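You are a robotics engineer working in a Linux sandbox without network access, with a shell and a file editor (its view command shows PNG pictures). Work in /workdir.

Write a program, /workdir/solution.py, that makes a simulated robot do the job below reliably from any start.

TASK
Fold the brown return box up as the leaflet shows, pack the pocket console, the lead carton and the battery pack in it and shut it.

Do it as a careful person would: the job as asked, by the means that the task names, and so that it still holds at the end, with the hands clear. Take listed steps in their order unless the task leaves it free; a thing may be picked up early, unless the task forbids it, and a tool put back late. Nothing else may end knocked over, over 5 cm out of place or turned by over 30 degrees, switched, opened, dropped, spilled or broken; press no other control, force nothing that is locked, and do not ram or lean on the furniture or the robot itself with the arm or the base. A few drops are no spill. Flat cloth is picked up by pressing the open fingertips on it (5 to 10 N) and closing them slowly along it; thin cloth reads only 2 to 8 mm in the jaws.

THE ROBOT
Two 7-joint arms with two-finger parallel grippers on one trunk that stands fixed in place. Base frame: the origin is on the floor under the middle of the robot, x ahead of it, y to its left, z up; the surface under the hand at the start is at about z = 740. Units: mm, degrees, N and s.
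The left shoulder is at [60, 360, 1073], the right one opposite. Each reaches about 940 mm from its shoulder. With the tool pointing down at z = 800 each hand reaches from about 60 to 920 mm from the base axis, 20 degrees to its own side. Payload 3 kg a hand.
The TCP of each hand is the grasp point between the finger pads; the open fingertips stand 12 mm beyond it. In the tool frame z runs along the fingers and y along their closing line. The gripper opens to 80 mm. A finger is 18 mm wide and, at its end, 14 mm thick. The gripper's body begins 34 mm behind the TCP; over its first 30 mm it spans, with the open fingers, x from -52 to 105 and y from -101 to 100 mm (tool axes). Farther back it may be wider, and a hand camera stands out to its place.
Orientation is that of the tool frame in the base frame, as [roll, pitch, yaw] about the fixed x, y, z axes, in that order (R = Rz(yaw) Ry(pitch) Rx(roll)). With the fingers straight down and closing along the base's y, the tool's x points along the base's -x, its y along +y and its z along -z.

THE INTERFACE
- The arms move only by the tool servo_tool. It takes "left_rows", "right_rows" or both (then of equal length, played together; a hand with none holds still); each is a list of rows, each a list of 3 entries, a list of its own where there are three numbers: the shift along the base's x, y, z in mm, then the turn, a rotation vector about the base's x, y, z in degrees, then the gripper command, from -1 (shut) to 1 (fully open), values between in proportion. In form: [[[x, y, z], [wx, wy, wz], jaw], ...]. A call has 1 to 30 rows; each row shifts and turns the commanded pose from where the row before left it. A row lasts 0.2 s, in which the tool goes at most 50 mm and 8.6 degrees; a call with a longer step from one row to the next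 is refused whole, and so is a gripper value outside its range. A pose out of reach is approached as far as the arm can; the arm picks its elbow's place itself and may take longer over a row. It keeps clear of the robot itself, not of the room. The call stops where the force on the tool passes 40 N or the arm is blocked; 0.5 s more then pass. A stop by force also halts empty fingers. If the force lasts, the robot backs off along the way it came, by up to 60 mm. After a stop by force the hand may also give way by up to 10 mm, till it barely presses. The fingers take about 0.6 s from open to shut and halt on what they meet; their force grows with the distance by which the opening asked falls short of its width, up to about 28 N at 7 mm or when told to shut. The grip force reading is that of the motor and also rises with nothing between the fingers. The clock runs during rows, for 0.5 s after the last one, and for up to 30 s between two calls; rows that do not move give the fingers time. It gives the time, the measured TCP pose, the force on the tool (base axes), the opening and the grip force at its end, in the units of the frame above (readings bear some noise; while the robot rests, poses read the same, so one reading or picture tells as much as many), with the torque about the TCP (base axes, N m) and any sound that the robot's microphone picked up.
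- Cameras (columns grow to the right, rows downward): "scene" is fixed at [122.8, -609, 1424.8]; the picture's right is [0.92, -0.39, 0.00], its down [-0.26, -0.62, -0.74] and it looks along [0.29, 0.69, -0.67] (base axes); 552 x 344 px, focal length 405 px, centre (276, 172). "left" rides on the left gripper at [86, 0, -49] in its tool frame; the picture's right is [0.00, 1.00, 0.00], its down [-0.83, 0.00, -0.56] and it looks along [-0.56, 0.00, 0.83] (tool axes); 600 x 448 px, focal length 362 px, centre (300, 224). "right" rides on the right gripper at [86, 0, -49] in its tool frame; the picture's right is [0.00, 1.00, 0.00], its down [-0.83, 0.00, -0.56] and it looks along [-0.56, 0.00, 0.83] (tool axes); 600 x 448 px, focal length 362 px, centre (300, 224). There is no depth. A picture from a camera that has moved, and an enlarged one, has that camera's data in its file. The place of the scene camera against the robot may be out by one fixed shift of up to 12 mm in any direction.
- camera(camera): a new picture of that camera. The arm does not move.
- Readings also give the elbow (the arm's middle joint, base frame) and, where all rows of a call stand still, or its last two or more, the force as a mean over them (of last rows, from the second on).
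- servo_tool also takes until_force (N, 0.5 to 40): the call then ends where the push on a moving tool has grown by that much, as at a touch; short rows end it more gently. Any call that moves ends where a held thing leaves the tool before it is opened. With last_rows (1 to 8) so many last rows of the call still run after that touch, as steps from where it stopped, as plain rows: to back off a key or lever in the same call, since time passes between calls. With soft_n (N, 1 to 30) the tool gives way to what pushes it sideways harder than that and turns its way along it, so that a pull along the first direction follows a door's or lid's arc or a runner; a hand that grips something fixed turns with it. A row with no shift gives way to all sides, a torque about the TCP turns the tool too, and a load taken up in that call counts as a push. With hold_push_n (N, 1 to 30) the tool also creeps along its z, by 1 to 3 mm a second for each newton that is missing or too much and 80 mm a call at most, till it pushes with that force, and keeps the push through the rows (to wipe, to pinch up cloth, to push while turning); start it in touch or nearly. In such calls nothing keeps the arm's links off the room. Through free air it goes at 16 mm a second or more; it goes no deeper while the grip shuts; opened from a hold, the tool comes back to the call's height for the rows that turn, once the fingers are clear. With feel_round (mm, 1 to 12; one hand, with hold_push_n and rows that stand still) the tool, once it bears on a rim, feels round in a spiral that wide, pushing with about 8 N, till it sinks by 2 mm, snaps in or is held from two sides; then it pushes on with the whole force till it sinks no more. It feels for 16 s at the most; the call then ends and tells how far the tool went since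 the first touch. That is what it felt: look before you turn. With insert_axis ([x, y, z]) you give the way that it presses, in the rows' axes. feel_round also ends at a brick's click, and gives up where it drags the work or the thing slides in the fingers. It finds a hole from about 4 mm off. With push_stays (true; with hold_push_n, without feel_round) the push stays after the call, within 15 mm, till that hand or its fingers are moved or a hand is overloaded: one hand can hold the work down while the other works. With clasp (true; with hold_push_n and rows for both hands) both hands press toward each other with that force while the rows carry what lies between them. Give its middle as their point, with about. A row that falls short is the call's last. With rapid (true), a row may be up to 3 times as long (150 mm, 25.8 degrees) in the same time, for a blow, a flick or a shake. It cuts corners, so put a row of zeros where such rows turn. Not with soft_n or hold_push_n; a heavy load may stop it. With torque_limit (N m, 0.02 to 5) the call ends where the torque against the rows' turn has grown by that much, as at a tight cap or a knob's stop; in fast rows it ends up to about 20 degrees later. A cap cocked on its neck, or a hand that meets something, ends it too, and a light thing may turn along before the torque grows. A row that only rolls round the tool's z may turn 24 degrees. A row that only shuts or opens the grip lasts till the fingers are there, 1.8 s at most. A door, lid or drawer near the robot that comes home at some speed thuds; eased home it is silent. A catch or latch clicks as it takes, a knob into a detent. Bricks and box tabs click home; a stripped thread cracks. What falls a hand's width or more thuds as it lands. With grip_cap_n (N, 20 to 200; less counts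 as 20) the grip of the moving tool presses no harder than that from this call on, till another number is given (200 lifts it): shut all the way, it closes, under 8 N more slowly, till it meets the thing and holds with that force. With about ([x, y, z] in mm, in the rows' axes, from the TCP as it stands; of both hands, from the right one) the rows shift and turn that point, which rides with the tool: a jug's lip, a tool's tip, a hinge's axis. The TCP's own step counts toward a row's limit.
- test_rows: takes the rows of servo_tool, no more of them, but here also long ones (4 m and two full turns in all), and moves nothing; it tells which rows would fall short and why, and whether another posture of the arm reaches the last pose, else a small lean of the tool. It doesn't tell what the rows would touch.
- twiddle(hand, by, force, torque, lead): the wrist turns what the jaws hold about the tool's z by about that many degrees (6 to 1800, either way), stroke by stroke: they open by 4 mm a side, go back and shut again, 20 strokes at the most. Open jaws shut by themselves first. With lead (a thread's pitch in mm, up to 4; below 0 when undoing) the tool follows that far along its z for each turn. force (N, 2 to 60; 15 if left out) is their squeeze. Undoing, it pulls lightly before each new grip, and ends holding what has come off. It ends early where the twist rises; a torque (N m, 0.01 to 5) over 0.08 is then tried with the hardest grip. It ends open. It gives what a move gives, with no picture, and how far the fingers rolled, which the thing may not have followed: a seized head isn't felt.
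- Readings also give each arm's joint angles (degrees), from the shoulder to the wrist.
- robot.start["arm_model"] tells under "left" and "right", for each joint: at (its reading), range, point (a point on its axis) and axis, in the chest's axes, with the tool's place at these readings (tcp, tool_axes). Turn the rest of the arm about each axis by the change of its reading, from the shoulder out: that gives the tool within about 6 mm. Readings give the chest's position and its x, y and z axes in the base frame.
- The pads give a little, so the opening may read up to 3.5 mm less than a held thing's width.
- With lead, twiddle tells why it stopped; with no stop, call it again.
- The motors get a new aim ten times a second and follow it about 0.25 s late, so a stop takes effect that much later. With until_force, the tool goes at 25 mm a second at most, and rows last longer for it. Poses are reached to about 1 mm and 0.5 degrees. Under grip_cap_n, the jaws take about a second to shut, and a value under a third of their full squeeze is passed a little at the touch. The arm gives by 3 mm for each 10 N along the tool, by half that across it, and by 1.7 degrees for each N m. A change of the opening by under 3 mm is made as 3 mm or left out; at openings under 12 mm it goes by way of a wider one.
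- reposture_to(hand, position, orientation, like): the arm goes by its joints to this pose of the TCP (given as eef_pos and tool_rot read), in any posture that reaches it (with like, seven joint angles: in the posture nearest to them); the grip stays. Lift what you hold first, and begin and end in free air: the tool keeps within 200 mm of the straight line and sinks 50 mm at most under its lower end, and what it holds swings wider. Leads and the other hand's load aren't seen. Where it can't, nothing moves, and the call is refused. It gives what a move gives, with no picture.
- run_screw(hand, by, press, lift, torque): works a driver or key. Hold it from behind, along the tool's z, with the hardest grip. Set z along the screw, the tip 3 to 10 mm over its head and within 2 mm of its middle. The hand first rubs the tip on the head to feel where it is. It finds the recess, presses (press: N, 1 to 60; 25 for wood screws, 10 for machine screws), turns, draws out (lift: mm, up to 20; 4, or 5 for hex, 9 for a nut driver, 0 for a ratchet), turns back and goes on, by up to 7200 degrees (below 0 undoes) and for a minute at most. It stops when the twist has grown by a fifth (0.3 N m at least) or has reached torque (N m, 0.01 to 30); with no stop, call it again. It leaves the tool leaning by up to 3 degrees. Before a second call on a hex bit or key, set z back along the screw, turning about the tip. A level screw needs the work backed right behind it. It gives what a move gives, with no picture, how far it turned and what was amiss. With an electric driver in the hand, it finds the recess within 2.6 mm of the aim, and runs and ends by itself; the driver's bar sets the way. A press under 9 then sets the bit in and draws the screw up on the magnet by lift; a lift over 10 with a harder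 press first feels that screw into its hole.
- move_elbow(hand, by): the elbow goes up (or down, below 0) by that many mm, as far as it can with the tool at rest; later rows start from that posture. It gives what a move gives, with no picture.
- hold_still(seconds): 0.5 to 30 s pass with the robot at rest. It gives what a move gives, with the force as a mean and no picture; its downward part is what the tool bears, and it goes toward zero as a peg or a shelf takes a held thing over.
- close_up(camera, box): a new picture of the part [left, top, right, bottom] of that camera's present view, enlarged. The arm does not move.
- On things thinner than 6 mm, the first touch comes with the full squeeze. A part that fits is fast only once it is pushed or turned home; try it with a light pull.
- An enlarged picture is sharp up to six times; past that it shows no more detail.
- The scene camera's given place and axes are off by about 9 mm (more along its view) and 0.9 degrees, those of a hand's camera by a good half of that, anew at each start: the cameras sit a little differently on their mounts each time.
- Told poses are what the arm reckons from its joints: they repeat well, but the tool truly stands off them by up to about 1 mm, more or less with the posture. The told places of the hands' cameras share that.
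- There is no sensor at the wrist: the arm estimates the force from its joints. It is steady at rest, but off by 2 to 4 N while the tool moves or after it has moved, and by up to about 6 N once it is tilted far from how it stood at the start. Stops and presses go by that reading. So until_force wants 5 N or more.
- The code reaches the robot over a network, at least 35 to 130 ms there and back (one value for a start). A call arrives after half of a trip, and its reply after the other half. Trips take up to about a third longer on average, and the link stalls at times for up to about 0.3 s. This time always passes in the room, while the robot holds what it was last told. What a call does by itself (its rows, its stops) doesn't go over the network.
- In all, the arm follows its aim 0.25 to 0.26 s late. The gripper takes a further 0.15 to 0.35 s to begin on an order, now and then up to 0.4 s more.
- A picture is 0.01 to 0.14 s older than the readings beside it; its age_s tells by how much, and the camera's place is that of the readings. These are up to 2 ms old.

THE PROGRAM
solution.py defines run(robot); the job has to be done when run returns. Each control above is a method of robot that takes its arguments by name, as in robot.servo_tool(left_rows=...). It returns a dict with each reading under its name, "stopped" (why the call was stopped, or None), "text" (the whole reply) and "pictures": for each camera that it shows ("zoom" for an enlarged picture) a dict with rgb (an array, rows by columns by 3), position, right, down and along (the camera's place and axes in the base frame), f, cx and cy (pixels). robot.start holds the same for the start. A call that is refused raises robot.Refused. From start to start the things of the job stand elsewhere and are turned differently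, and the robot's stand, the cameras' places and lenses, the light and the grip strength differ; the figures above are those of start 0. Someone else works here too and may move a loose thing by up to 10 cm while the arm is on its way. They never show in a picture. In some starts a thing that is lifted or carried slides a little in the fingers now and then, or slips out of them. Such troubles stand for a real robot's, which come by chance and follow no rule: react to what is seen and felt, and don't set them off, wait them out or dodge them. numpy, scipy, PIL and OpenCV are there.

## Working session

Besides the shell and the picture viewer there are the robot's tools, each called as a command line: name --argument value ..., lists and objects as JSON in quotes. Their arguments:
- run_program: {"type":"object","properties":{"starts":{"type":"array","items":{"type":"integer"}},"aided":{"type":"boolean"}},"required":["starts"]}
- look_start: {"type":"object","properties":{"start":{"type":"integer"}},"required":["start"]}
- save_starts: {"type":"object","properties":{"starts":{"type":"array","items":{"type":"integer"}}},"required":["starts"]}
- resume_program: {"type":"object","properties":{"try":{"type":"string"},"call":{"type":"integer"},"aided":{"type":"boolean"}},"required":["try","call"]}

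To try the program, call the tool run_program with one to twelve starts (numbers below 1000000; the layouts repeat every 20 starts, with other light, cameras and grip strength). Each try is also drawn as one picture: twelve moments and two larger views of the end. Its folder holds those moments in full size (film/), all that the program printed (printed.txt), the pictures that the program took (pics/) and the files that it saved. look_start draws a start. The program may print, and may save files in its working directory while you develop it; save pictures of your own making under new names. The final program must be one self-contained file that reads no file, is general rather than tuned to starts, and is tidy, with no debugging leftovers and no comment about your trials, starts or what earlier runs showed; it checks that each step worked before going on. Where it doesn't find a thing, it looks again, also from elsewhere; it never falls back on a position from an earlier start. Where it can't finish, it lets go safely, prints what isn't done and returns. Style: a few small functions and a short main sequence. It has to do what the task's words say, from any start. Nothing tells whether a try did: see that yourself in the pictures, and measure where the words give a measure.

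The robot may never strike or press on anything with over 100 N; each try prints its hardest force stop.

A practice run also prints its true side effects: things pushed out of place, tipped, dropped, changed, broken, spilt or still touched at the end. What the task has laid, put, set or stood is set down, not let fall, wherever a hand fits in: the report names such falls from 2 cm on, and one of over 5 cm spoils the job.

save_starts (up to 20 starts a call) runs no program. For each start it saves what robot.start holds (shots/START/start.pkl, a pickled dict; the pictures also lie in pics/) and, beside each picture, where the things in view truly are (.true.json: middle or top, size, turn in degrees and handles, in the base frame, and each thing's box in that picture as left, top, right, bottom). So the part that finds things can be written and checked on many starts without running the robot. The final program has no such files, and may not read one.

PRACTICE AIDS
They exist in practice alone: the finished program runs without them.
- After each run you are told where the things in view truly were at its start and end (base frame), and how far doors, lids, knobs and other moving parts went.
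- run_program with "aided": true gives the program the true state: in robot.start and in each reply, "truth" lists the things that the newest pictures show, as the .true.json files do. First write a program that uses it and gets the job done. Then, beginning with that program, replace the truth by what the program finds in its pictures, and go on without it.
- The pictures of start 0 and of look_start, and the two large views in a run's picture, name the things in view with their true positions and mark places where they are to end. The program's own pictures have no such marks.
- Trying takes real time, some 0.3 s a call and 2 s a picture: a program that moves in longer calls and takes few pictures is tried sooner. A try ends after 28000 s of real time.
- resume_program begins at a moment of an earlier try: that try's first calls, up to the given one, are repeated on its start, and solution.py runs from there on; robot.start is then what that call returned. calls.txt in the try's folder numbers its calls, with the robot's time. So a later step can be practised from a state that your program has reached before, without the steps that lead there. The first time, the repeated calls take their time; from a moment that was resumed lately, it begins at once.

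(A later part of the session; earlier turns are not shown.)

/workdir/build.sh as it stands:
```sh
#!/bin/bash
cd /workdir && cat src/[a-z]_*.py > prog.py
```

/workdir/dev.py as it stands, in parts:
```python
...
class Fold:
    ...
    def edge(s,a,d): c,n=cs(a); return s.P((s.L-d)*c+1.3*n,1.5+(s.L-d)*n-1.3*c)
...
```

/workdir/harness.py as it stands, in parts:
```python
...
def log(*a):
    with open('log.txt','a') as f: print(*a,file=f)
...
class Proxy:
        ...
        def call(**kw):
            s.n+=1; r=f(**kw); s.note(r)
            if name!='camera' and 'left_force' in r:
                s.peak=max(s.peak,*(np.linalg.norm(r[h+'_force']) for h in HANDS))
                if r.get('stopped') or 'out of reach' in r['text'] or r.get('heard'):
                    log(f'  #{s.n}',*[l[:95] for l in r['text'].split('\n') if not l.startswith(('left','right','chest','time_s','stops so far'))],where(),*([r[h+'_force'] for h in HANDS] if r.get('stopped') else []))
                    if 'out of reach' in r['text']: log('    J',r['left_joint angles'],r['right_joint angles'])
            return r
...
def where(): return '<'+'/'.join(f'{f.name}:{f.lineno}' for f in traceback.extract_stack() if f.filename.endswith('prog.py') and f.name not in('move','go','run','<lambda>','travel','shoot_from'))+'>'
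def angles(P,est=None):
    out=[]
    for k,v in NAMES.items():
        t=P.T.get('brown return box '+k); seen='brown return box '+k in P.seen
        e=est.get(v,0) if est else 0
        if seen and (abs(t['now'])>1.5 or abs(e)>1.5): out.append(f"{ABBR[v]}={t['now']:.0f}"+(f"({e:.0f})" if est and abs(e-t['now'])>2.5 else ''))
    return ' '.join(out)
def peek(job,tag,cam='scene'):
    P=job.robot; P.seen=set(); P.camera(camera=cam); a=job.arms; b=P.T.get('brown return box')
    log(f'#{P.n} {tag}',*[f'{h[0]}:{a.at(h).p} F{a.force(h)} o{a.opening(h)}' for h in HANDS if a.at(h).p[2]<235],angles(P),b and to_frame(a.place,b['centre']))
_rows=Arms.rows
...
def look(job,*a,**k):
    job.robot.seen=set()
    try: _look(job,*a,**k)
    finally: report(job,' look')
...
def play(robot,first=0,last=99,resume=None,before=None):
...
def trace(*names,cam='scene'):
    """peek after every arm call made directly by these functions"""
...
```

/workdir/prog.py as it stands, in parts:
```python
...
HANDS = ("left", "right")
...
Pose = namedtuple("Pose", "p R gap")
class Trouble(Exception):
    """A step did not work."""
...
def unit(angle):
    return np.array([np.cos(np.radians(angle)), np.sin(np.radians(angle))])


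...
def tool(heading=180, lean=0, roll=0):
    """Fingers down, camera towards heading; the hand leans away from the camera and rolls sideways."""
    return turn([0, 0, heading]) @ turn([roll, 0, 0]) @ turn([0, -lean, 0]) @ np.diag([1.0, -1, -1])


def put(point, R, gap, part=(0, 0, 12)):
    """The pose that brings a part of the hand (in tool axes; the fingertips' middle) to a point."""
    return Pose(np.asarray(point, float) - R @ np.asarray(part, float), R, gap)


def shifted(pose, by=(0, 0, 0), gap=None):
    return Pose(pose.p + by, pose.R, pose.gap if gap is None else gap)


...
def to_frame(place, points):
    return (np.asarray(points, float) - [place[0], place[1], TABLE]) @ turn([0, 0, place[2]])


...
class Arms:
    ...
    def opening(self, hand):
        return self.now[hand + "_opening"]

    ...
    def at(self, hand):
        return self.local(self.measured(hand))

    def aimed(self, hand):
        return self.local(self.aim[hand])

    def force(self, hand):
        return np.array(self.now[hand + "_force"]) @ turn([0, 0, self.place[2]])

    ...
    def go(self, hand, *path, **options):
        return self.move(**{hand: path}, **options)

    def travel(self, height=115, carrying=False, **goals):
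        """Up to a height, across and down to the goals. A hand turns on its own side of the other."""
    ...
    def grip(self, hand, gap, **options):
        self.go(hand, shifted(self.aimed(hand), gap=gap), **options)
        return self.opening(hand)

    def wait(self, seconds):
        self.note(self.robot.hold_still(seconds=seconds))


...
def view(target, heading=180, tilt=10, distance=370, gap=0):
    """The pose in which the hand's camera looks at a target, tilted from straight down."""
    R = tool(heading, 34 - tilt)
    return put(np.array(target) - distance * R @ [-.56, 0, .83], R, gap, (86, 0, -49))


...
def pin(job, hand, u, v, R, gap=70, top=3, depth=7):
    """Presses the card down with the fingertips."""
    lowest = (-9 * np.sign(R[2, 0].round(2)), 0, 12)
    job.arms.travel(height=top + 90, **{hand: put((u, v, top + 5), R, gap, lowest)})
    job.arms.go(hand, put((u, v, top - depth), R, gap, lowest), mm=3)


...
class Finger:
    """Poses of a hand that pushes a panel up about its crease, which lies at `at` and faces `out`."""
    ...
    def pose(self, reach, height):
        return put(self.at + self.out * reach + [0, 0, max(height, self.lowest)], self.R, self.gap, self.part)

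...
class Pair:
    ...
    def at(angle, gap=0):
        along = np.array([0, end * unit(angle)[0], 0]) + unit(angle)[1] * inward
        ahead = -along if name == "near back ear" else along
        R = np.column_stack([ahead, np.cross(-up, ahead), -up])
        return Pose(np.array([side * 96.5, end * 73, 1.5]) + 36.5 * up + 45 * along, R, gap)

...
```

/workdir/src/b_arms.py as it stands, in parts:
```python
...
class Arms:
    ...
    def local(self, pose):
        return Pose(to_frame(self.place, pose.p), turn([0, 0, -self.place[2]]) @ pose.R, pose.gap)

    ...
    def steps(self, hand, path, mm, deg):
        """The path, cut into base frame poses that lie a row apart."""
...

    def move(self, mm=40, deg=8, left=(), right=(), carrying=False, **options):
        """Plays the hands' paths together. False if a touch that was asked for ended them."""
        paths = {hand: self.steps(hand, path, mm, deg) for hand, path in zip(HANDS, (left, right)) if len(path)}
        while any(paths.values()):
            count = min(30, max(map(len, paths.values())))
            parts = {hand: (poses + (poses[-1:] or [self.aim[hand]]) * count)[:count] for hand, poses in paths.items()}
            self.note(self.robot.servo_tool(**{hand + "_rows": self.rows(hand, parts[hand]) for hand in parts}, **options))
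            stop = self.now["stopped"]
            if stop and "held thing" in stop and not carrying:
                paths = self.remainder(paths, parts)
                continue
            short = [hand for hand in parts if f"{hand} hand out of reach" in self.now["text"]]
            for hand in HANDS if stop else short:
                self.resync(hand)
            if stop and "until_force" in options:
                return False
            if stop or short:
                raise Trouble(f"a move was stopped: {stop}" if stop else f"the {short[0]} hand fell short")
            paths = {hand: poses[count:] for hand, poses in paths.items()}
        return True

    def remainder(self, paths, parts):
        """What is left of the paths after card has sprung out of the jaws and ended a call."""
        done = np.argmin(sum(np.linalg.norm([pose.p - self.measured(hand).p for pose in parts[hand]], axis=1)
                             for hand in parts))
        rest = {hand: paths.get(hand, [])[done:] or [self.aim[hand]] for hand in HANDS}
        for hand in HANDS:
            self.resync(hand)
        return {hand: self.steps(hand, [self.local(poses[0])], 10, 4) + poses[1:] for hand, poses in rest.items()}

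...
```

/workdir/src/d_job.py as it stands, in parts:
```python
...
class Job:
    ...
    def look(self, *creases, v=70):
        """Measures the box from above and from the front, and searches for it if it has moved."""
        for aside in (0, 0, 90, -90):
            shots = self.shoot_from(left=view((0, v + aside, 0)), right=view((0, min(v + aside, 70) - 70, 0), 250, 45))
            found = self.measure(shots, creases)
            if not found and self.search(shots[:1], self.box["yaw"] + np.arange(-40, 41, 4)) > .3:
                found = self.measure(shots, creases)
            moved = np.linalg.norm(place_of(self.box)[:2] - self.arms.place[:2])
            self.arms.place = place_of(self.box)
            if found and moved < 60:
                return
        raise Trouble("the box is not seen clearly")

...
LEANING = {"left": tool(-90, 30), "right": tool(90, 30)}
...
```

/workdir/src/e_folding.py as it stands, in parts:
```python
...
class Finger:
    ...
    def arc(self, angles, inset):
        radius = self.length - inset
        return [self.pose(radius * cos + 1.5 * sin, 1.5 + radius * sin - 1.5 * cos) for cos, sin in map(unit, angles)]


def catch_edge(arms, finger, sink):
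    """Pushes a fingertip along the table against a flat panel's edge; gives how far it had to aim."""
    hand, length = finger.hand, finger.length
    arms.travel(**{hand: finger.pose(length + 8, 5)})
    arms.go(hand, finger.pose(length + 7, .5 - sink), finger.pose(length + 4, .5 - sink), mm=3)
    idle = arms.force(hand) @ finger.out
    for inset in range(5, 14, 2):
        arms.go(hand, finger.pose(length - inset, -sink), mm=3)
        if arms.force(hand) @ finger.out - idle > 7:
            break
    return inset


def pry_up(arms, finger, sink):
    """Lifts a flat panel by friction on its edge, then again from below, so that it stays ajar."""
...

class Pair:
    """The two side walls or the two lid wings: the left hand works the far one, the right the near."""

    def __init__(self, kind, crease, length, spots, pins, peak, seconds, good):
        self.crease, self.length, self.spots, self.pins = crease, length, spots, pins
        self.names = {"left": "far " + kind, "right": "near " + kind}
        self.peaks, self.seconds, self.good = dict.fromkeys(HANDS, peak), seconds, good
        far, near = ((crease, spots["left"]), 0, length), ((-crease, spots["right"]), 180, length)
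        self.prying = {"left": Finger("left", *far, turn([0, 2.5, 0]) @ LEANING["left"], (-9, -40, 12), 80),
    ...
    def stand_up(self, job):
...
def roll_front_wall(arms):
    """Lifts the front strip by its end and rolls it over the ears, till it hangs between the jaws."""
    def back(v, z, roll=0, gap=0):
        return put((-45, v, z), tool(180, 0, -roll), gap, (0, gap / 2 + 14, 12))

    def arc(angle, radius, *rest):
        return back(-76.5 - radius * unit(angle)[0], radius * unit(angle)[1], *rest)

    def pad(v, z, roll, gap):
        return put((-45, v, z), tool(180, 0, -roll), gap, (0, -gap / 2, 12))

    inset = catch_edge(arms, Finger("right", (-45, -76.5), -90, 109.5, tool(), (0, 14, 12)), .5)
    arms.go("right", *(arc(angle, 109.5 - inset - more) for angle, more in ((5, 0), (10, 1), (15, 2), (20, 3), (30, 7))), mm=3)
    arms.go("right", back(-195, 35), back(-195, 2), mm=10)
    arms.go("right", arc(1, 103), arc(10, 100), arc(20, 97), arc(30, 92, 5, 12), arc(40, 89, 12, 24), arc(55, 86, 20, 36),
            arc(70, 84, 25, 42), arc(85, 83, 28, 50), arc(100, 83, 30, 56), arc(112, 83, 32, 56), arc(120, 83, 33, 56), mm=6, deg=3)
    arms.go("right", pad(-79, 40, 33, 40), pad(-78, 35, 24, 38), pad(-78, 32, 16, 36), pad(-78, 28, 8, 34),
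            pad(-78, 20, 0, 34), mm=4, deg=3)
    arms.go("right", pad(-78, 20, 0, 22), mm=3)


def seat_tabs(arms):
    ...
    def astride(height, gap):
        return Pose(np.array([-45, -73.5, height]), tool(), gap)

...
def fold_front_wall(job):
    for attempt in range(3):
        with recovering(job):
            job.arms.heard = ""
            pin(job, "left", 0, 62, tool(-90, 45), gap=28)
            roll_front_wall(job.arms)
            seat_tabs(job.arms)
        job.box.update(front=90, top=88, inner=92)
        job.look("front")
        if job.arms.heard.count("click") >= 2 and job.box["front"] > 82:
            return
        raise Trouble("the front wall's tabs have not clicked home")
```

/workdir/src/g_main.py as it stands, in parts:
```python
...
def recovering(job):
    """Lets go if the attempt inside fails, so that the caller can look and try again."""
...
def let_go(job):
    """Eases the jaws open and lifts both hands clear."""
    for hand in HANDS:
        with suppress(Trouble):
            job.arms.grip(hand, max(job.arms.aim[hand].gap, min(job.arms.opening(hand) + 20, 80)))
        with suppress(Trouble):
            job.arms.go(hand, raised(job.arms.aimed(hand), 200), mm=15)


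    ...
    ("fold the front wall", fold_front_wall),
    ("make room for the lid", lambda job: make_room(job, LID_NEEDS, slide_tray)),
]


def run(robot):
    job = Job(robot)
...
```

View /workdir/tmp/m.png

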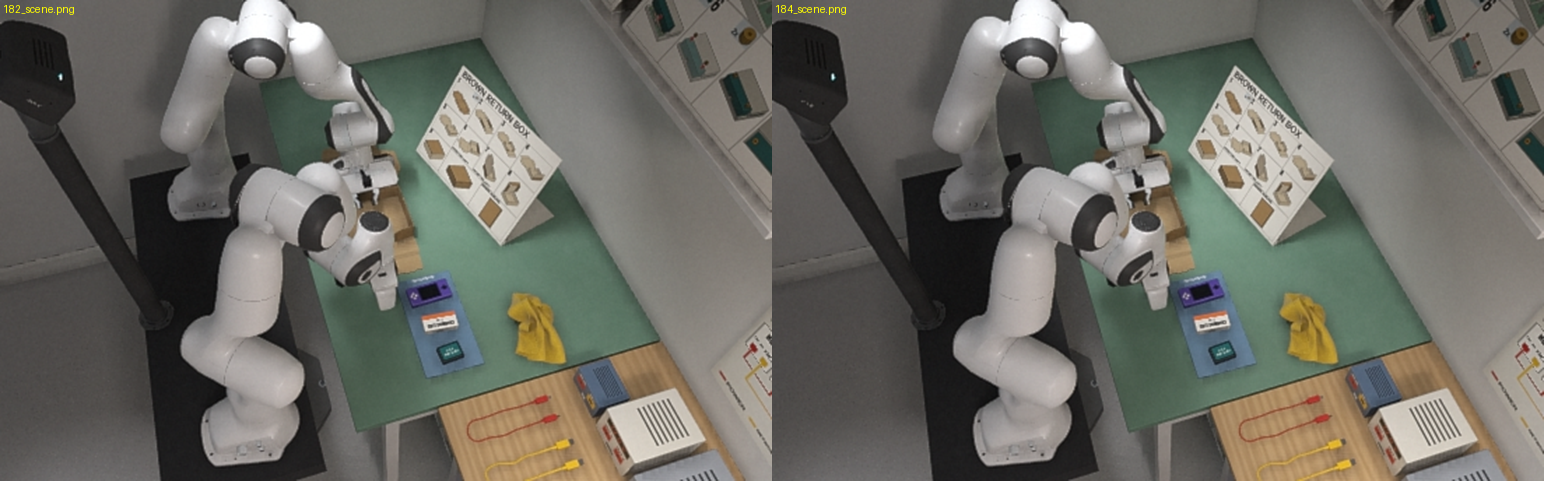

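```bash
cd /workdir; cat > solution.py <<'E'
import sys; sys.path.insert(0,'/workdir')
from harness import *
def test(job):
    a=job.arms
    pin(job,"left",0,62,tool(-90,45),gap=28)
    for u in (-45,-15):
      f=Finger("right",(u,-76.5),-90,109.5,tool(),(0,14,12))
      a.travel(right=f.pose(117.5,5)); log(u,a.now['right_joint angles'],a.now['right_elbow'],a.now['left_elbow'])
      for r,z in ((117,2),(117,1),(117,0),(114,0),(111,0),(108,0),(105,0)):
        try: a.go('right',f.pose(r,z),mm=3.5)
        except Trouble as e: log('STOP',a.now['text'][:200])
        log(r,z,a.at('right').p,a.force('right'),a.now['right_ft_torque'],a.opening('right'),a.now['right_finger_force'],a.force('left'))
      a.go('right',f.pose(117,5),mm=5)
    log(job.robot.start['arm_model']['right']['range'])
def run(robot):
    play(robot,4,4,'057_start36',test)
E
```

```text
(no output)
```

resume_program --try "057_start36" --call 141

```text
start 36: the program ran to its end; ended at 333 s after 21 calls; force stops 1, the hardest at 40 N; side effects: parcel is still touched; parcel right back ear is still touched; parcel left back ear is still touched; picture: runs/061_start36/film.png
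truly, at the start (base frame, mm): brown return box middle [474.0, 181.0, 741.0], turned 23.0 degrees; pocket console middle [527.0, -152.0, 757.0], turned -179.0 degrees; brown return box inside top [474.0, 182.0, 743.0], turned 23.0 degrees; lead carton middle [525.0, -242.0, 758.0], turned 174.0 degrees; battery pack middle [522.0, -327.0, 756.0], turned -176.0 degrees; order board middle [525.0, -232.0, 744.0], turned 178.0 degrees; brown return box right side middle [586.0, 229.0, 741.0], turned to 0.0 degrees (shut 90.0, open 0.0); brown return box front wall middle [515.0, 87.0, 741.0], turned to -0.0 degrees (shut 90.0, open 0.0); brown return box back wall middle [434.0, 274.0, 741.0], turned to -0.0 degrees (shut 90.0, open 0.0); brown return box wall top middle [527.0, 60.0, 741.0], turned to -0.0 degrees (shut 90.0, open 0.0); brown return box right back ear middle [546.0, 323.0, 741.0], turned to 0.0 degrees (shut 90.0, open 0.0); brown return box right front ear middle [627.0, 135.0, 741.0], turned to -0.0 degrees (shut 90.0, open 0.0); brown return box inner wall middle [538.0, 34.0, 741.0], turned to -0.0 degrees (shut 90.0, open 0.0); yellow cloth middle [749.0, -314.0, 766.0], its own corners [[750.0, -332.0, 741.0], [741.0, -208.0, 741.0], [727.0, -393.0, 755.0], [770.0, -427.0, 741.0]], 20% lying open; red power lead middle [576.0, -524.0, 743.0]; brown return box left back ear middle [322.0, 225.0, 741.0], turned to 0.0 degrees (shut 90.0, open 0.0)
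truly, at the end (base frame, mm): brown return box middle [454.0, 124.0, 741.0], turned -1.0 degrees; pocket console middle [527.0, -152.0, 757.0], turned -179.0 degrees; brown return box inside top [454.0, 126.0, 743.0], turned -1.0 degrees; lead carton middle [525.0, -242.0, 758.0], turned 174.0 degrees; battery pack middle [522.0, -327.0, 756.0], turned -176.0 degrees; brown return box back wall middle [456.0, 226.0, 741.0], turned to -0.0 degrees (shut 90.0, open 0.0); brown return box inner wall middle [451.0, -36.0, 742.0], turned to 0.1 degrees (shut 90.0, open 0.0); brown return box right back ear middle [523.0, 198.0, 767.0], turned to 85.0 degrees (shut 90.0, open 0.0); brown return box left back ear middle [385.0, 199.0, 769.0], turned to 89.5 degrees (shut 90.0, open 0.0); brown return box wall top middle [452.0, -7.0, 742.0], turned to -0.2 degrees (shut 90.0, open 0.0); brown return box front wall middle [452.0, 22.0, 742.0], turned to 0.0 degrees (shut 90.0, open 0.0); brown return box right side middle [551.0, 122.0, 767.0], turned to 89.8 degrees (shut 90.0, open 0.0); brown return box left side middle [356.0, 126.0, 767.0], turned to 85.8 degrees (shut 90.0, open 0.0); brown return box lid middle [457.0, 323.0, 741.0], turned to 0.0 degrees (shut 90.0, open 0.0); brown return box left front ear middle [383.0, 49.0, 769.0], turned to 83.9 degrees (shut 90.0, open 0.0); brown return box right front ear middle [520.0, 46.0, 767.0], turned to 83.4 degrees (shut 90.0, open 0.0)
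truly, parts that move: brown return box right side turns from 90 (shut) to 0 (open) degrees: 0 at the start, 0 to 91.3 on the way, 89.8 at the end; brown return box front wall turns from 90 (shut) to 0 (open) degrees: -0 at the start, -0 to 0.2 on the way, 0 at the end; brown return box back wall turns from 90 (shut) to 0 (open) degrees: -0 at the start, -0.1 to -0 on the way, -0 at the end; brown return box wall top turns from 90 (shut) to 0 (open) degrees: -0 at the start, -0.2 to -0 on the way, -0.2 at the end; brown return box right back ear turns from 90 (shut) to 0 (open) degrees: 0 at the start, 0 to 85.5 on the way, 85 at the end; brown return box right front ear turns from 90 (shut) to 0 (open) degrees: -0 at the start, -0 to 83.5 on the way, 83.4 at the end; brown return box inner wall turns from 90 (shut) to 0 (open) degrees: -0 at the start, -0 to 0.2 on the way, 0.1 at the end; brown return box left back ear turns from 90 (shut) to 0 (open) degrees: 0 at the start, 0 to 90.2 on the way, 89.5 at the end
```

```bash
cd /workdir; ./l 230
```

```text
/workdir/runs/061_start36
  #144 CLOSE hands 194 table 7 <pin:600>
-45 [44.7, 24.7, -4.3, 145.5, 10.4, 10.1, 31.2] [211.1, -219.0, 1325.9] [261.1, 279.0, 1316.9]
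117 2 [ -45.  -208.4   12.4] [-1.2 -0.2  0.7] [-0.07, -0.15, 0.12] 0.0 25.1 [-2.1  1.3 23.3]
117 1 [ -45.  -208.4   12.4] [-1.4 -0.2  0.9] [-0.07, -0.15, 0.09] 0.0 24.1 [-1.9  1.4 23.3]
117 0 [ -45.  -208.4   12.3] [-4.  -0.2  4.9] [-0.09, -0.15, 0.12] 0.0 24.2 [-1.7  1.3 23.1]
  #149 stopped in row 1 (right hand): the force on the tool passed its limit at 40 N (the readings are <> [1.1, 1.2, 4.0] [-0.2, -0.5, -0.3]
STOP time_s: 321.4
left_eef_pos: [454.6, 185.4, 757.8]
left_tool_rot: [-179.7, -45.8, -90.6]
left_force: [1.1, 1.2, 4.0]
left_ft_torque: [0.23, 0.05, -0.06]
left_opening: 28.1
left_finger_force: 0.1
left_j
114 0 [ -44.3 -206.    13. ] [-0.2 -0.5 -0.3] [-0.17, 0.03, 0.08] 9.9 0.1 [1.1 1.2 4. ]
111 0 [ -44.3 -202.    12.4] [-1.4 -2.1  3.1] [0.0, -0.13, 0.0] 0.0 0.1 [1.  1.5 3.4]
108 0 [ -44.4 -199.3   12.7] [-1.5 -3.5  2.6] [-0.03, -0.15, -0.01] 0.0 0.0 [1.  1.6 2.9]
105 0 [ -44.  -197.    12.5] [-0.9 -6.4  3. ] [0.11, -0.11, 0.02] 0.0 0.0 [1.1 1.7 3. ]
-15 [43.3, 26.3, -5.3, 141.2, 10.5, 12.9, 28.9] [220.7, -218.9, 1320.0] [261.1, 280.0, 1318.1]
117 2 [ -14.5 -207.9   13.6] [-1.8 -0.7 -1.4] [0.02, -0.21, 0.27] 0.0 0.1 [0.2 1.5 2.2]
117 1 [ -14.5 -207.8   12.4] [-1.9 -0.2 -0.8] [-0.02, -0.18, 0.3] 0.0 0.1 [0.1 1.5 2.3]
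117 0 [ -14.5 -207.7   12.4] [-2.6 -0.7  1.8] [0.0, -0.18, 0.3] 0.0 0.1 [0.2 1.5 1.8]
114 0 [ -14.5 -204.8   12.4] [-2.8 -3.   2.9] [0.01, -0.33, 0.21] 0.0 0.1 [0.1 1.3 1.8]
111 0 [ -14.5 -202.4   12.4] [-1.7 -4.   5.3] [0.05, -0.34, 0.15] 0.0 0.0 [0.3 1.4 1.7]
108 0 [ -14.5 -199.6   12.3] [-1.8 -4.1  4.5] [0.05, -0.38, 0.13] 0.0 0.0 [0.3 1.3 1.6]
105 0 [ -14.7 -196.8   12.3] [-1.7 -4.6  3.3] [0.0, -0.36, 0.15] 0.0 0.0 [0.4 1.4 1.9]
[[-164.0, 164.0], [-99.0, 99.0], [-164.0, 164.0], [6.0, 174.0], [-164.0, 164.0], [-33.0, 179.0], [-209.0, 119.0]]
== 4 end at call 162
```

```bash
cd /workdir; cat > solution.py <<'E'
import sys; sys.path.insert(0,'/workdir')
from harness import *
def test(job):
    a=job.arms
    for name,R,part,gap in (('shut flat',tool(),(0,14,12),0),('gap5 flat',tool(),(0,16.5,12),5),('shut roll-3',tool(180,0,3),(0,14,12),0),('shut lean4',tool(180,4),(-9,14,12),0),('gap5 roll',tool(180,0,3),(0,16.5,12),5),('shut flat',tool(),(0,14,12),0)):
      out=[]
      for u in (-45,-55,-65,-40):
        f=Finger("right",(u,-76.5),-90,109.5,R,part,gap)
        a.go('right',shifted(f.pose(135,30),gap=30)); a.go('right',f.pose(135,30),f.pose(135,5),mm=10); n=0
        for r,z in ((134,0),(131,0),(128,-.5),(125,-.5),(120,-.5)):
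          try: a.go('right',f.pose(r,z),mm=3.5)
          except Trouble as e: n+=1
        out.append((n,a.now['right_finger_force'],a.force('right').round()))
      log(name,out)
def run(robot):
    play(robot,4,4,'057_start36',test)
E
```

```text
(no output)
```

resume_program --try "057_start36" --call 141

```text
start 36: the program ran to its end; ended at 482 s after 169 calls; force stops 1, the hardest at 40 N; side effects: none; picture: runs/062_start36/film.png
truly, at the start (base frame, mm): brown return box middle [474.0, 181.0, 741.0], turned 23.0 degrees; pocket console middle [527.0, -152.0, 757.0], turned -179.0 degrees; brown return box inside top [474.0, 182.0, 743.0], turned 23.0 degrees; lead carton middle [525.0, -242.0, 758.0], turned 174.0 degrees; battery pack middle [522.0, -327.0, 756.0], turned -176.0 degrees; order board middle [525.0, -232.0, 744.0], turned 178.0 degrees; brown return box right side middle [586.0, 229.0, 741.0], turned to 0.0 degrees (shut 90.0, open 0.0); brown return box front wall middle [515.0, 87.0, 741.0], turned to -0.0 degrees (shut 90.0, open 0.0); brown return box back wall middle [434.0, 274.0, 741.0], turned to -0.0 degrees (shut 90.0, open 0.0); brown return box wall top middle [527.0, 60.0, 741.0], turned to -0.0 degrees (shut 90.0, open 0.0); brown return box right back ear middle [546.0, 323.0, 741.0], turned to 0.0 degrees (shut 90.0, open 0.0); brown return box right front ear middle [627.0, 135.0, 741.0], turned to -0.0 degrees (shut 90.0, open 0.0); brown return box inner wall middle [538.0, 34.0, 741.0], turned to -0.0 degrees (shut 90.0, open 0.0); yellow cloth middle [749.0, -314.0, 766.0], its own corners [[750.0, -332.0, 741.0], [741.0, -208.0, 741.0], [727.0, -393.0, 755.0], [770.0, -427.0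, 741.0]], 20% lying open; red power lead middle [576.0, -524.0, 743.0]; brown return box left back ear middle [322.0, 225.0, 741.0], turned to 0.0 degrees (shut 90.0, open 0.0)
truly, at the end (base frame, mm): brown return box middle [452.0, 121.0, 742.0], turned -1.0 degrees; pocket console middle [527.0, -152.0, 757.0], turned -179.0 degrees; brown return box inside top [452.0, 123.0, 743.0], turned -1.0 degrees; lead carton middle [525.0, -242.0, 758.0], turned 174.0 degrees; battery pack middle [522.0, -327.0, 756.0], turned -176.0 degrees; brown return box inner wall middle [450.0, -38.0, 742.0], turned to 0.2 degrees (shut 90.0, open 0.0); brown return box wall top middle [450.0, -10.0, 742.0], turned to -0.2 degrees (shut 90.0, open 0.0); brown return box front wall middle [451.0, 19.0, 742.0], turned to 0.2 degrees (shut 90.0, open 0.0); brown return box left front ear middle [383.0, 46.0, 768.0], turned to 84.0 degrees (shut 90.0, open 0.0); brown return box right front ear middle [518.0, 44.0, 767.0], turned to 83.5 degrees (shut 90.0, open 0.0); order board middle [525.0, -232.0, 744.0], turned 178.0 degrees; brown return box left side middle [354.0, 123.0, 767.0], turned to 87.9 degrees (shut 90.0, open 0.0); brown return box right side middle [548.0, 120.0, 767.0], turned to 90.4 degrees (shut 90.0, open 0.0); brown return box left back ear middle [384.0, 198.0, 768.0], turned to 84.0 degrees (shut 90.0, open 0.0); brown return box right back ear middle [521.0, 197.0, 767.0], turned to 83.8 degrees (shut 90.0, open 0.0); brown return box back wall middle [453.0, 224.0, 742.0], turned to -0.1 degrees (shut 90.0, open 0.0)
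truly, parts that move: brown return box right side turns from 90 (shut) to 0 (open) degrees: 0 at the start, 0 to 90.4 on the way, 90.4 at the end; brown return box front wall turns from 90 (shut) to 0 (open) degrees: -0 at the start, -0 to 0.2 on the way, 0.2 at the end; brown return box back wall turns from 90 (shut) to 0 (open) degrees: -0 at the start, -0.1 to -0 on the way, -0.1 at the end; brown return box wall top turns from 90 (shut) to 0 (open) degrees: -0 at the start, -0.2 to -0 on the way, -0.2 at the end; brown return box right back ear turns from 90 (shut) to 0 (open) degrees: 0 at the start, 0 to 83.8 on the way, 83.8 at the end; brown return box right front ear turns from 90 (shut) to 0 (open) degrees: -0 at the start, -0 to 83.5 on the way, 83.5 at the end; brown return box inner wall turns from 90 (shut) to 0 (open) degrees: -0 at the start, -0 to 0.2 on the way, 0.2 at the end; brown return box left back ear turns from 90 (shut) to 0 (open) degrees: 0 at the start, 0 to 84 on the way, 84 at the end
```

```bash
cd /workdir; ./l 230
```

```text
/workdir/runs/062_start36
  #145 stopped in row 2 (right hand): the force on the tool passed its limit at 40 N (the readings are <> [2.6, 0.5, 0.9] [-1.0, 0.7, 0.3]
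shut flat [(1, 0.1, array([-1., -2.,  4.])), (0, 24.1, array([-1., -2.,  5.])), (0, 24.1, array([ 0., -2.,  6.])), (0, 24.6, array([-2., -2.,  6.]))]
gap5 flat [(0, 0.1, array([-0., -2.,  4.])), (0, 0.0, array([-2., -3.,  3.])), (0, 0.0, array([-1., -1., -0.])), (0, 0.4, array([-2.,  0.,  4.]))]
shut roll-3 [(0, 24.4, array([-1., -0., -0.])), (0, 24.7, array([-1., -1.,  0.])), (0, 23.5, array([-1., -1.,  3.])), (0, 23.9, array([ 0., -1., -1.]))]
shut lean4 [(0, 24.3, array([ 1., -2.,  1.])), (0, 24.0, array([ 0., -1.,  0.])), (0, 24.2, array([-0.,  0.,  0.])), (0, 24.2, array([-1., -1., -1.]))]
gap5 roll [(0, 0.1, array([-1., -1.,  1.])), (0, 0.0, array([-2., -1., -1.])), (0, 0.0, array([-1.,  0.,  1.])), (0, 0.0, array([-1.,  1., -1.]))]
shut flat [(0, 24.2, array([1., 0., 1.])), (0, 24.2, array([-0., -1.,  1.])), (0, 23.9, array([-2., -0.,  0.])), (0, 24.2, array([-1., -0.,  1.]))]
== 4 end at call 310
```

```bash
cd /workdir; python3 - <<'E'
s=open('src/e_folding.py').read()
s=s.replace("return put((-45, v, z), tool(180, 0, -roll), gap, (0, gap / 2 + 14, 12))","return put((-41, v, z), tool(180, 4, -roll), gap, (-9, gap / 2 + 14, 12))")
s=s.replace("return put((-45, v, z), tool(180, 0, -roll), gap, (0, -gap / 2, 12))","return put((-50, v, z), tool(180, 0, -roll), gap, (0, -gap / 2, 12))")
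s=s.replace('Finger("right", (-45, -76.5), -90, 109.5, tool(), (0, 14, 12))','Finger("right", (-41, -76.5), -90, 109.5, tool(180, 4), (-9, 14, 12))')
s=s.replace("np.array([-45, -73.5, height])","np.array([-50, -73.5, height])")
s=s.replace('pin(job, "left", 0, 62,','pin(job, "left", 0, 66,')
s+='''def fold_flap(job):
    def finger(roll=0):
        return Finger("left", (-26, 270.5), 90, 44, tool(180, 4, roll), (-9, -14, 12))

    for attempt in range(5):
        with recovering(job):
            pin(job, "right", 28, 195, LEANING["right"], depth=8)
            if job.box.get("flap", 0) < 11:
                pry_up(job.arms, finger(), .5 + .3 * attempt)
            job.arms.travel(height=0, left=finger().pose(54, 60))
            job.arms.go("left", finger().pose(54, 2), mm=12)
            job.arms.go("left", *(finger(np.clip((angle - 55) / 2, 0, 20)).arc([angle], 7)[0] for angle in range(5, 116, 10)), mm=6)
            job.arms.go("left", finger(20).pose(40, 50), finger(20).pose(60, 120), mm=15)
        job.look("flap", v=200)
        if job.box["flap"] > 35:
            return
    raise Trouble("the lid's flap does not stay up")


def fold_wings(job):
    pins = {"left": (0, 215, LEANING["left"]), "right": (-55, 185, LEANING["right"])}
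    Pair("wing", 91.5, 44, {"left": 230, "right": 185}, pins, peak=152, seconds=6, good=(84, 97)).stand_up(job)


def along_lid(back, lid, distance=143):
    """The place (v, z) in the lid's card at a distance from its crease, for these two crease angles."""
    return np.array([76.5, 1.5]) + 51 * unit(back) + distance * unit(back + lid)


def fold_back_wall(job):
    """Swings lid and back wall upright by the flap, and lets them sink back to leave the box open."""
    def pinch(back, lid, roll, gap=0):
        return Pose(np.array([-20, *along_lid(back, lid) + 30 * unit(90 - roll)]), tool(180, 0, roll), gap)

    arms = job.arms
    for attempt in range(3):
        with recovering(job):
            back, lid = job.box.get("back", 0), job.box.get("lid", 0)
            astride = pinch(back, lid, 90 - back - lid - job.box["flap"], 28)._replace(R=tool(180, 0, 20 - back))
            pin(job, "right", -55, -51, tool(62, 45), gap=80, top=54)
            arms.travel(height=astride.p[2] + 90, left=shifted(astride, (0, 12, 30)))
            arms.go("left", astride, pinch(back, lid, 22 - back)._replace(gap=28), mm=10)
            if arms.grip("left", 0) < 1:
                raise Trouble("the flap is not in the jaws")
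            arms.go("left", *(pinch(angle, min(angle / 4, 8), max(22 - .55 * angle, -20))
                              for angle in np.linspace(back + 5, 91, 12)), mm=10, deg=4)
            arms.wait(5)
            arms.go("left", *(pinch(angle, 4, max(22 - .6 * angle, -20)) for angle in (80, 70, 60, 50)), mm=15, deg=5)
            arms.grip("left", 40)
            arms.go("left", shifted(arms.aimed("left"), (0, 0, 60)))
            job.box.update(back=30, lid=18, flap=40)
        job.look("back", "lid", "flap", v=170)
        if job.box["back"] > 18:
            return
    raise Trouble("the back wall is not creased")


'''
open('src/e_folding.py','w').write(s)
s=open('src/g_main.py').read()
s=s.replace('''        with suppress(Trouble):
            job.arms.grip(hand, max(job.arms.aim[hand].gap, min(job.arms.opening(hand) + 20, 80)))
''','''        with suppress(Trouble):
            if job.arms.aim[hand].gap == 0 and job.arms.opening(hand) > 1:
                job.arms.grip(hand, min(job.arms.opening(hand) + 20, 80))
''')
s=s.replace('''LID_NEEDS, slide_tray)),
''','''LID_NEEDS, slide_tray)),
    ("crease the flap", fold_flap),
    ("crease the wings", fold_wings),
    ("fold the back wall", fold_back_wall),
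''')
open('src/g_main.py','w').write(s)
s=open('src/d_job.py').read()
s=s.replace("view((0, min(v + aside, 70) - 70, 0), 250, 45)","view((0, v + aside - 70, 0), 250, 45)")
open('src/d_job.py','w').write(s)
E
./build.sh; cat > solution.py <<'E'
import sys; sys.path.insert(0,'/workdir')
from harness import *
def run(robot):
    trace('roll_front_wall','seat_tabs','fold_flap','fold_back_wall')
    play(robot,4,9,'057_start36',lambda job:job.box.update({'near front ear':84,'far front ear':84}))
E
sed -i "s/angles(P),b and to_frame(a.place,b\['centre'\]))/angles(P,None,True),b and to_frame(a.place,b['centre'])[:2].round())/; s/def angles(P,est=None):/LAST={}\ndef angles(P,est=None,changed=False):/" harness.py
python3 - <<'E'
s=open('/workdir/harness.py').read()
s=s.replace("""        if seen and (abs(t['now'])>1.5""","""        if seen:
            same=abs(LAST.get(k,0)-t['now'])<2
            if same and (changed or (est and abs(e-t['now'])<4)): continue
            LAST[k]=t['now']
        if seen and (changed or abs(t['now'])>1.5""")
s=s.replace("""f'{h[0]}:{a.at(h).p} F{a.force(h)} o{a.opening(h)}' for h in HANDS if a.at(h).p[2]<235]""","""f'{h[0]}:{I(a.at(h).p)} F{I(a.force(h))} o{a.opening(h):.0f}' for h in HANDS if a.at(h).p[2]<228]""")
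s=s.replace("def peek(","def I(x): return '('+','.join(f'{v:.0f}' for v in x)+')'\ndef peek(").replace("to_frame(a.place,b['centre'])[:2].round()","I(to_frame(a.place,b['centre'])[:2])")
open('/workdir/harness.py','w').write(s)
E
```

```text
(no output)
```

resume_program --try "057_start36" --call 141 --aided true

```text
start 36: the program ran to its end; ended at 338 s after 14 calls; force stops 1, the hardest at 40 N; side effects: none; picture: runs/063_start36/film.png
truly, at the start (base frame, mm): brown return box middle [474.0, 181.0, 741.0], turned 23.0 degrees; pocket console middle [527.0, -152.0, 757.0], turned -179.0 degrees; brown return box inside top [474.0, 182.0, 743.0], turned 23.0 degrees; lead carton middle [525.0, -242.0, 758.0], turned 174.0 degrees; battery pack middle [522.0, -327.0, 756.0], turned -176.0 degrees; order board middle [525.0, -232.0, 744.0], turned 178.0 degrees; brown return box right side middle [586.0, 229.0, 741.0], turned to 0.0 degrees (shut 90.0, open 0.0); brown return box front wall middle [515.0, 87.0, 741.0], turned to -0.0 degrees (shut 90.0, open 0.0); brown return box back wall middle [434.0, 274.0, 741.0], turned to -0.0 degrees (shut 90.0, open 0.0); brown return box wall top middle [527.0, 60.0, 741.0], turned to -0.0 degrees (shut 90.0, open 0.0); brown return box right back ear middle [546.0, 323.0, 741.0], turned to 0.0 degrees (shut 90.0, open 0.0); brown return box right front ear middle [627.0, 135.0, 741.0], turned to -0.0 degrees (shut 90.0, open 0.0); brown return box inner wall middle [538.0, 34.0, 741.0], turned to -0.0 degrees (shut 90.0, open 0.0); yellow cloth middle [749.0, -314.0, 766.0], its own corners [[750.0, -332.0, 741.0], [741.0, -208.0, 741.0], [727.0, -393.0, 755.0], [770.0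, -427.0, 741.0]], 20% lying open; red power lead middle [576.0, -524.0, 743.0]; brown return box left back ear middle [322.0, 225.0, 741.0], turned to 0.0 degrees (shut 90.0, open 0.0)
truly, at the end (base frame, mm): brown return box middle [454.0, 126.0, 742.0], turned -1.0 degrees; pocket console middle [527.0, -152.0, 757.0], turned -179.0 degrees; brown return box inside top [454.0, 128.0, 743.0], turned -1.0 degrees; lead carton middle [525.0, -242.0, 758.0], turned 174.0 degrees; battery pack middle [522.0, -327.0, 756.0], turned -176.0 degrees; brown return box left front ear middle [383.0, 51.0, 769.0], turned to 84.0 degrees (shut 90.0, open 0.0); brown return box inner wall middle [450.0, -34.0, 743.0], turned to -0.3 degrees (shut 90.0, open 0.0); brown return box wall top middle [451.0, -5.0, 742.0], turned to 2.9 degrees (shut 90.0, open 0.0); brown return box front wall middle [452.0, 24.0, 742.0], turned to 0.1 degrees (shut 90.0, open 0.0); brown return box right front ear middle [520.0, 48.0, 767.0], turned to 83.4 degrees (shut 90.0, open 0.0); brown return box left back ear middle [386.0, 204.0, 769.0], turned to 84.2 degrees (shut 90.0, open 0.0); brown return box left side middle [356.0, 128.0, 767.0], turned to 86.1 degrees (shut 90.0, open 0.0); brown return box right back ear middle [524.0, 201.0, 767.0], turned to 83.5 degrees (shut 90.0, open 0.0); brown return box back wall middle [457.0, 228.0, 742.0], turned to 0.0 degrees (shut 90.0, open 0.0); brown return box right side middle [551.0, 124.0, 767.0], turned to 89.6 degrees (shut 90.0, open 0.0); brown return box lid middle [459.0, 325.0, 741.0], turned to -0.0 degrees (shut 90.0, open 0.0)
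truly, parts that move: brown return box right side turns from 90 (shut) to 0 (open) degrees: 0 at the start, 0 to 91.2 on the way, 89.6 at the end; brown return box front wall turns from 90 (shut) to 0 (open) degrees: -0 at the start, -0 to 10 on the way, 0.1 at the end; brown return box back wall turns from 90 (shut) to 0 (open) degrees: -0 at the start, -0.1 to -0 on the way, 0 at the end; brown return box wall top turns from 90 (shut) to 0 (open) degrees: -0 at the start, -0.2 to 17.8 on the way, 2.9 at the end; brown return box right back ear turns from 90 (shut) to 0 (open) degrees: 0 at the start, 0 to 83.8 on the way, 83.5 at the end; brown return box right front ear turns from 90 (shut) to 0 (open) degrees: -0 at the start, -0 to 83.5 on the way, 83.4 at the end; brown return box inner wall turns from 90 (shut) to 0 (open) degrees: -0 at the start, -0.3 to 14.5 on the way, -0.3 at the end; brown return box left back ear turns from 90 (shut) to 0 (open) degrees: 0 at the start, 0 to 87.1 on the way, 84.2 at the end
```

```bash
cd /workdir; ./l 200 90
```

```text
/workdir/runs/063_start36
== 4 fold the front wall from call 142
  #144 CLOSE hands 198 table 7 <fold_front_wall:793/pin:600>
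#149 roll_front_wall:762 l:(3,68,17) F(1,1,23) o28 r:(-49,-178,59) F(-2,-8,3) o0 ns=86 fs=90 nfe=84 ffe=84 nbe=87 fbe=84 front=10 top=18 inner=14 (2,5)
  #150 stopped in row 8 (right hand): the force on the tool passed its limit at 40 N (the readings are <fold_front_wall:794/roll_front_wall:763> [1.8, 1.3, 3.7] [0.0, -0.4, 0.4]
PRINT Looking again: a move was stopped: stopped in row 8 (right hand): the force on the tool passed its limit at 40 N (the readings are from after the stop); the commanded pose is now the measured on
#155 t338  look [454. 126.  -1.] err[-0.2 -0.1 -0.5] F25 nbe=84(87) top=3(88) inner=-0(92)
FAILED the front wall's tabs have not clicked home
```

```bash
cd /workdir; python3 - <<'E'
s=open('src/b_arms.py').read()
s=s.replace('''    def move(self, mm=40, deg=8, left=(), right=(), carrying=False, **options):
        """Plays the hands' paths together. False if a touch that was asked for ended them."""
''','''    def move(self, mm=40, deg=8, left=(), right=(), carrying=False, jolts=0, **options):
        """Plays the hands' paths together. False if a touch that was asked for ended them.

        It goes on after that many stops by jolts, which a fingertip gets as it skims the table."""
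''')
s=s.replace('''            if stop and "held thing" in stop and not carrying:
                paths = self.remainder(paths, parts)
                continue
''','''            if stop and (not carrying if "held thing" in stop else jolts > 0):
                paths, jolts = self.remainder(paths, parts), jolts - 1
                continue
''')
s=s.replace('"""What is left of the paths after card has sprung out of the jaws and ended a call."""','"""What is left of the paths after a jolt, or card that sprang out of the jaws, has ended a call."""')
s=s.replace("self.steps(hand, [self.local(poses[0])], 10, 4)","self.steps(hand, [self.local(poses[0])], 2, 4)")
open('src/b_arms.py','w').write(s)
s=open('src/e_folding.py').read()
old=s[s.index('def catch_edge'):s.index('class Pair')]
new='''def touch_down(arms, finger, height):
    """Brings the fingertip down to the table, gently, a little way off the panel's edge."""
    arms.go(finger.hand, finger.pose(finger.length + 8, height + 5), mm=15)
    arms.go(finger.hand, finger.pose(finger.length + 7, height), mm=1.2, jolts=2)


def catch_edge(arms, finger, sink):
    """Pushes a fingertip along the table against a flat panel's edge; gives how far it had to aim."""
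    hand, length = finger.hand, finger.length
    arms.travel(**{hand: finger.pose(length + 8, 15)})
    touch_down(arms, finger, .5 - sink)
    arms.go(hand, finger.pose(length + 4, .5 - sink), mm=2, jolts=2)
    idle = arms.force(hand) @ finger.out
    for inset in range(5, 14, 2):
        arms.go(hand, finger.pose(length - inset, -sink), mm=3, jolts=2)
        if arms.force(hand) @ finger.out - idle > 7:
            break
    return inset


def pry_up(arms, finger, sink):
    """Lifts a flat panel by friction on its edge, then again from below, so that it stays ajar."""
    inset = catch_edge(arms, finger, sink)
    arms.go(finger.hand, *finger.arc(range(5, 41, 5), inset), mm=2.5)
    arms.go(finger.hand, finger.pose(finger.length + 8, 27), mm=10)
    touch_down(arms, finger, 1.5)
    arms.go(finger.hand, *finger.arc(range(2, 73, 10), 7), mm=5, jolts=1)
    arms.go(finger.hand, finger.pose(finger.length + 8, 42), mm=12)


def overbend(arms, finger, peak, seconds):
    """Folds a panel that is ajar far past upright and holds it there, against its spring."""
    arms.travel(**{finger.hand: finger.pose(finger.length + 11, 15)})
    touch_down(arms, finger, 3)
    arms.go(finger.hand, *finger.arc(range(5, 136, 10), 9), mm=8)
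    arms.go(finger.hand, *finger.arc([peak], 9), mm=2)
    arms.wait(seconds)
    arms.go(finger.hand, *finger.arc(range(140, 69, -10), 9), finger.pose(30, 100), mm=12)


'''
s=s.replace(old,new)
s=s.replace('''    inset = catch_edge(arms, Finger("right", (-41, -76.5), -90, 109.5, tool(180, 4), (-9, 14, 12)), .5)
''','''    finger = Finger("right", (-41, -76.5), -90, 109.5, tool(180, 4), (-9, 14, 12))
    inset = catch_edge(arms, finger, .5)
''')
s=s.replace('''    arms.go("right", back(-195, 35), back(-195, 2), mm=10)
''','''    arms.go("right", back(-195, 35), mm=10)
    touch_down(arms, finger, 2)
''')
s=s.replace('''            job.arms.go("left", finger().pose(54, 2), mm=12)
''','''            touch_down(job.arms, finger(), 3)
''')
open('src/e_folding.py','w').write(s)
E
./build.sh
```

```text
(no output)
```

resume_program --try "057_start36" --call 141 --aided true

```text
start 36: the program ran to its end; ended at 370 s after 45 calls; force stops 1, the hardest at 40 N; side effects: none; picture: runs/064_start36/film.png
truly, at the start (base frame, mm): brown return box middle [474.0, 181.0, 741.0], turned 23.0 degrees; pocket console middle [527.0, -152.0, 757.0], turned -179.0 degrees; brown return box inside top [474.0, 182.0, 743.0], turned 23.0 degrees; lead carton middle [525.0, -242.0, 758.0], turned 174.0 degrees; battery pack middle [522.0, -327.0, 756.0], turned -176.0 degrees; order board middle [525.0, -232.0, 744.0], turned 178.0 degrees; brown return box right side middle [586.0, 229.0, 741.0], turned to 0.0 degrees (shut 90.0, open 0.0); brown return box front wall middle [515.0, 87.0, 741.0], turned to -0.0 degrees (shut 90.0, open 0.0); brown return box back wall middle [434.0, 274.0, 741.0], turned to -0.0 degrees (shut 90.0, open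 0.0); brown return box wall top middle [527.0, 60.0, 741.0], turned to -0.0 degrees (shut 90.0, open 0.0); brown return box right back ear middle [546.0, 323.0, 741.0], turned to 0.0 degrees (shut 90.0, open 0.0); brown return box right front ear middle [627.0, 135.0, 741.0], turned to -0.0 degrees (shut 90.0, open 0.0); brown return box inner wall middle [538.0, 34.0, 741.0], turned to -0.0 degrees (shut 90.0, open 0.0); yellow cloth middle [749.0, -314.0, 766.0], its own corners [[750.0, -332.0, 741.0], [741.0, -208.0, 741.0], [727.0, -393.0, 755.0], [770.0, -427.0, 741.0]], 20% lying open; red power lead middle [576.0, -524.0, 743.0]; brown return box left back ear middle [322.0, 225.0, 741.0], turned to 0.0 degrees (shut 90.0, open 0.0)
truly, at the end (base frame, mm): brown return box middle [453.0, 124.0, 742.0], turned -1.0 degrees; pocket console middle [527.0, -152.0, 757.0], turned -179.0 degrees; brown return box inside top [453.0, 125.0, 743.0], turned -1.0 degrees; lead carton middle [525.0, -242.0, 758.0], turned 174.0 degrees; battery pack middle [522.0, -327.0, 756.0], turned -176.0 degrees; brown return box inner wall middle [452.0, 38.0, 799.0], turned to 64.8 degrees (shut 90.0, open 0.0); brown return box wall top middle [452.0, 16.0, 785.0], turned to 38.1 degrees (shut 90.0, open 0.0); brown return box left front ear middle [384.0, 49.0, 768.0], turned to 85.8 degrees (shut 90.0, open 0.0); brown return box front wall middle [452.0, 31.0, 762.0], turned to 51.8 degrees (shut 90.0, open 0.0); brown return box right front ear middle [520.0, 48.0, 768.0], turned to 86.1 degrees (shut 90.0, open 0.0); brown return box left side middle [356.0, 125.0, 767.0], turned to 88.0 degrees (shut 90.0, open 0.0); brown return box left back ear middle [385.0, 202.0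, 768.0], turned to 82.1 degrees (shut 90.0, open 0.0); brown return box right back ear middle [523.0, 199.0, 768.0], turned to 83.3 degrees (shut 90.0, open 0.0); brown return box back wall middle [454.0, 226.0, 742.0], turned to 0.0 degrees (shut 90.0, open 0.0); brown return box right side middle [550.0, 123.0, 767.0], turned to 88.3 degrees (shut 90.0, open 0.0); brown return box lid middle [455.0, 323.0, 742.0], turned to -0.1 degrees (shut 90.0, open 0.0)
truly, parts that move: brown return box right side turns from 90 (shut) to 0 (open) degrees: 0 at the start, 0 to 91.2 on the way, 88.3 at the end; brown return box front wall turns from 90 (shut) to 0 (open) degrees: -0 at the start, -0 to 90.6 on the way, 51.8 at the end; brown return box back wall turns from 90 (shut) to 0 (open) degrees: -0 at the start, -0.1 to -0 on the way, 0 at the end; brown return box wall top turns from 90 (shut) to 0 (open) degrees: -0 at the start, -0.2 to 70.4 on the way, 38.1 at the end; brown return box right back ear turns from 90 (shut) to 0 (open) degrees: 0 at the start, 0 to 83.8 on the way, 83.3 at the end; brown return box right front ear turns from 90 (shut) to 0 (open) degrees: -0 at the start, -0 to 91.5 on the way, 86.1 at the end; brown return box inner wall turns from 90 (shut) to 0 (open) degrees: -0 at the start, -0 to 110.9 on the way, 64.8 at the end; brown return box left back ear turns from 90 (shut) to 0 (open) degrees: 0 at the start, 0 to 84 on the way, 82.1 at the end
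```

```bash
cd /workdir; ./l 200 90
```

```text
/workdir/runs/064_start36
== 4 fold the front wall from call 142
  #144 CLOSE hands 198 table 7 <fold_front_wall:806/pin:602>
  #149 stopped in row 3 (right hand): the force on the tool passed its limit at 40 N (the readings are <fold_front_wall:807/roll_front_wall:773/catch_edge:636> [1.3, 1.4, 5.5] [0.1, -3.4, 0.0]
  #150 CLOSE hands 122 table 7 <fold_front_wall:807/roll_front_wall:773/catch_edge:636>
#153 roll_front_wall:774 l:(2,71,18) F(2,5,26) o28 r:(-50,-174,61) F(-2,-9,3) o0 ns=87 fs=90 nfe=84 ffe=84 nbe=83 fbe=84 front=3 top=36 inner=15 (2,3)
#155 roll_front_wall:775 l:(2,71,18) F(2,5,27) o28 r:(-50,-207,48) F(1,1,1) o0 front=0 top=13 inner=2 (2,3)
#160 roll_front_wall:777 l:(2,70,18) F(2,4,26) o28 r:(-50,-76,61) F(0,-3,4) o55 fs=87 nfe=94 ffe=92 front=91 top=56 inner=11 (2,3)
#162 roll_front_wall:779 l:(2,70,18) F(2,4,27) o28 r:(-52,-59,34) F(0,-1,3) o34 nfe=90 ffe=90 front=89 top=69 inner=75 (2,3)
  #163 stopped in row 2 (right hand): the held thing left the tool; the commanded pose is now the meas <fold_front_wall:807/roll_front_wall:781> [1.2, 1.6, 5.1] [0.1, -0.8, -0.1]
  #164 CLOSE hands 11 table 7 <fold_front_wall:807/roll_front_wall:781>
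#165 roll_front_wall:781 l:(2,70,18) F(2,6,24) o28 r:(-51,-66,32) F(-3,0,2) o22 inner=93 (2,2)
#167 seat_tabs:789 l:(3,70,18) F(4,5,23) o28 r:(-50,-72,32) F(0,3,0) o9 inner=111 (2,1)
#169 seat_tabs:790 l:(3,69,18) F(3,5,24) o28 r:(-50,-72,32) F(2,4,0) o9  (2,1)
#171 seat_tabs:793 l:(2,69,18) F(3,4,24) o28 r:(-50,-73,32) F(2,4,-0) o14 top=65 (2,1)
#173 seat_tabs:794 l:(2,69,17) F(4,4,23) o28 r:(-50,-72,22) F(-2,0,13) o14  (2,1)
#175 seat_tabs:795 l:(2,69,17) F(4,4,23) o28 r:(-50,-73,22) F(-5,-3,15) o9 top=70 (2,1)
#177 seat_tabs:796 l:(2,69,17) F(3,3,24) o28 r:(-50,-72,22) F(0,2,1) o14 top=66 (2,-0)
#179 seat_tabs:797 l:(2,69,17) F(4,4,23) o28 r:(-50,-72,22) F(-6,-0,20) o14 top=69 inner=107 (2,-0)
#181 seat_tabs:798 l:(2,69,17) F(4,3,23) o28 r:(-50,-72,22) F(-6,-0,20) o14  (2,-0)
#183 seat_tabs:799 l:(2,69,17) F(3,3,24) o28 r:(-49,-73,30) F(-2,2,0) o41 top=61 inner=96 (2,-0)
  #184 CLOSE hands 11 table 7 <fold_front_wall:810/look:451>
#186 t370  look [453. 117.  -1.] err[ 0.2 -6.9  0.4] F27 nfe=86 ffe=86 nbe=82(87) front=52(58) top=38(88) inner=65(92)
FAILED the front wall's tabs have not clicked home
```

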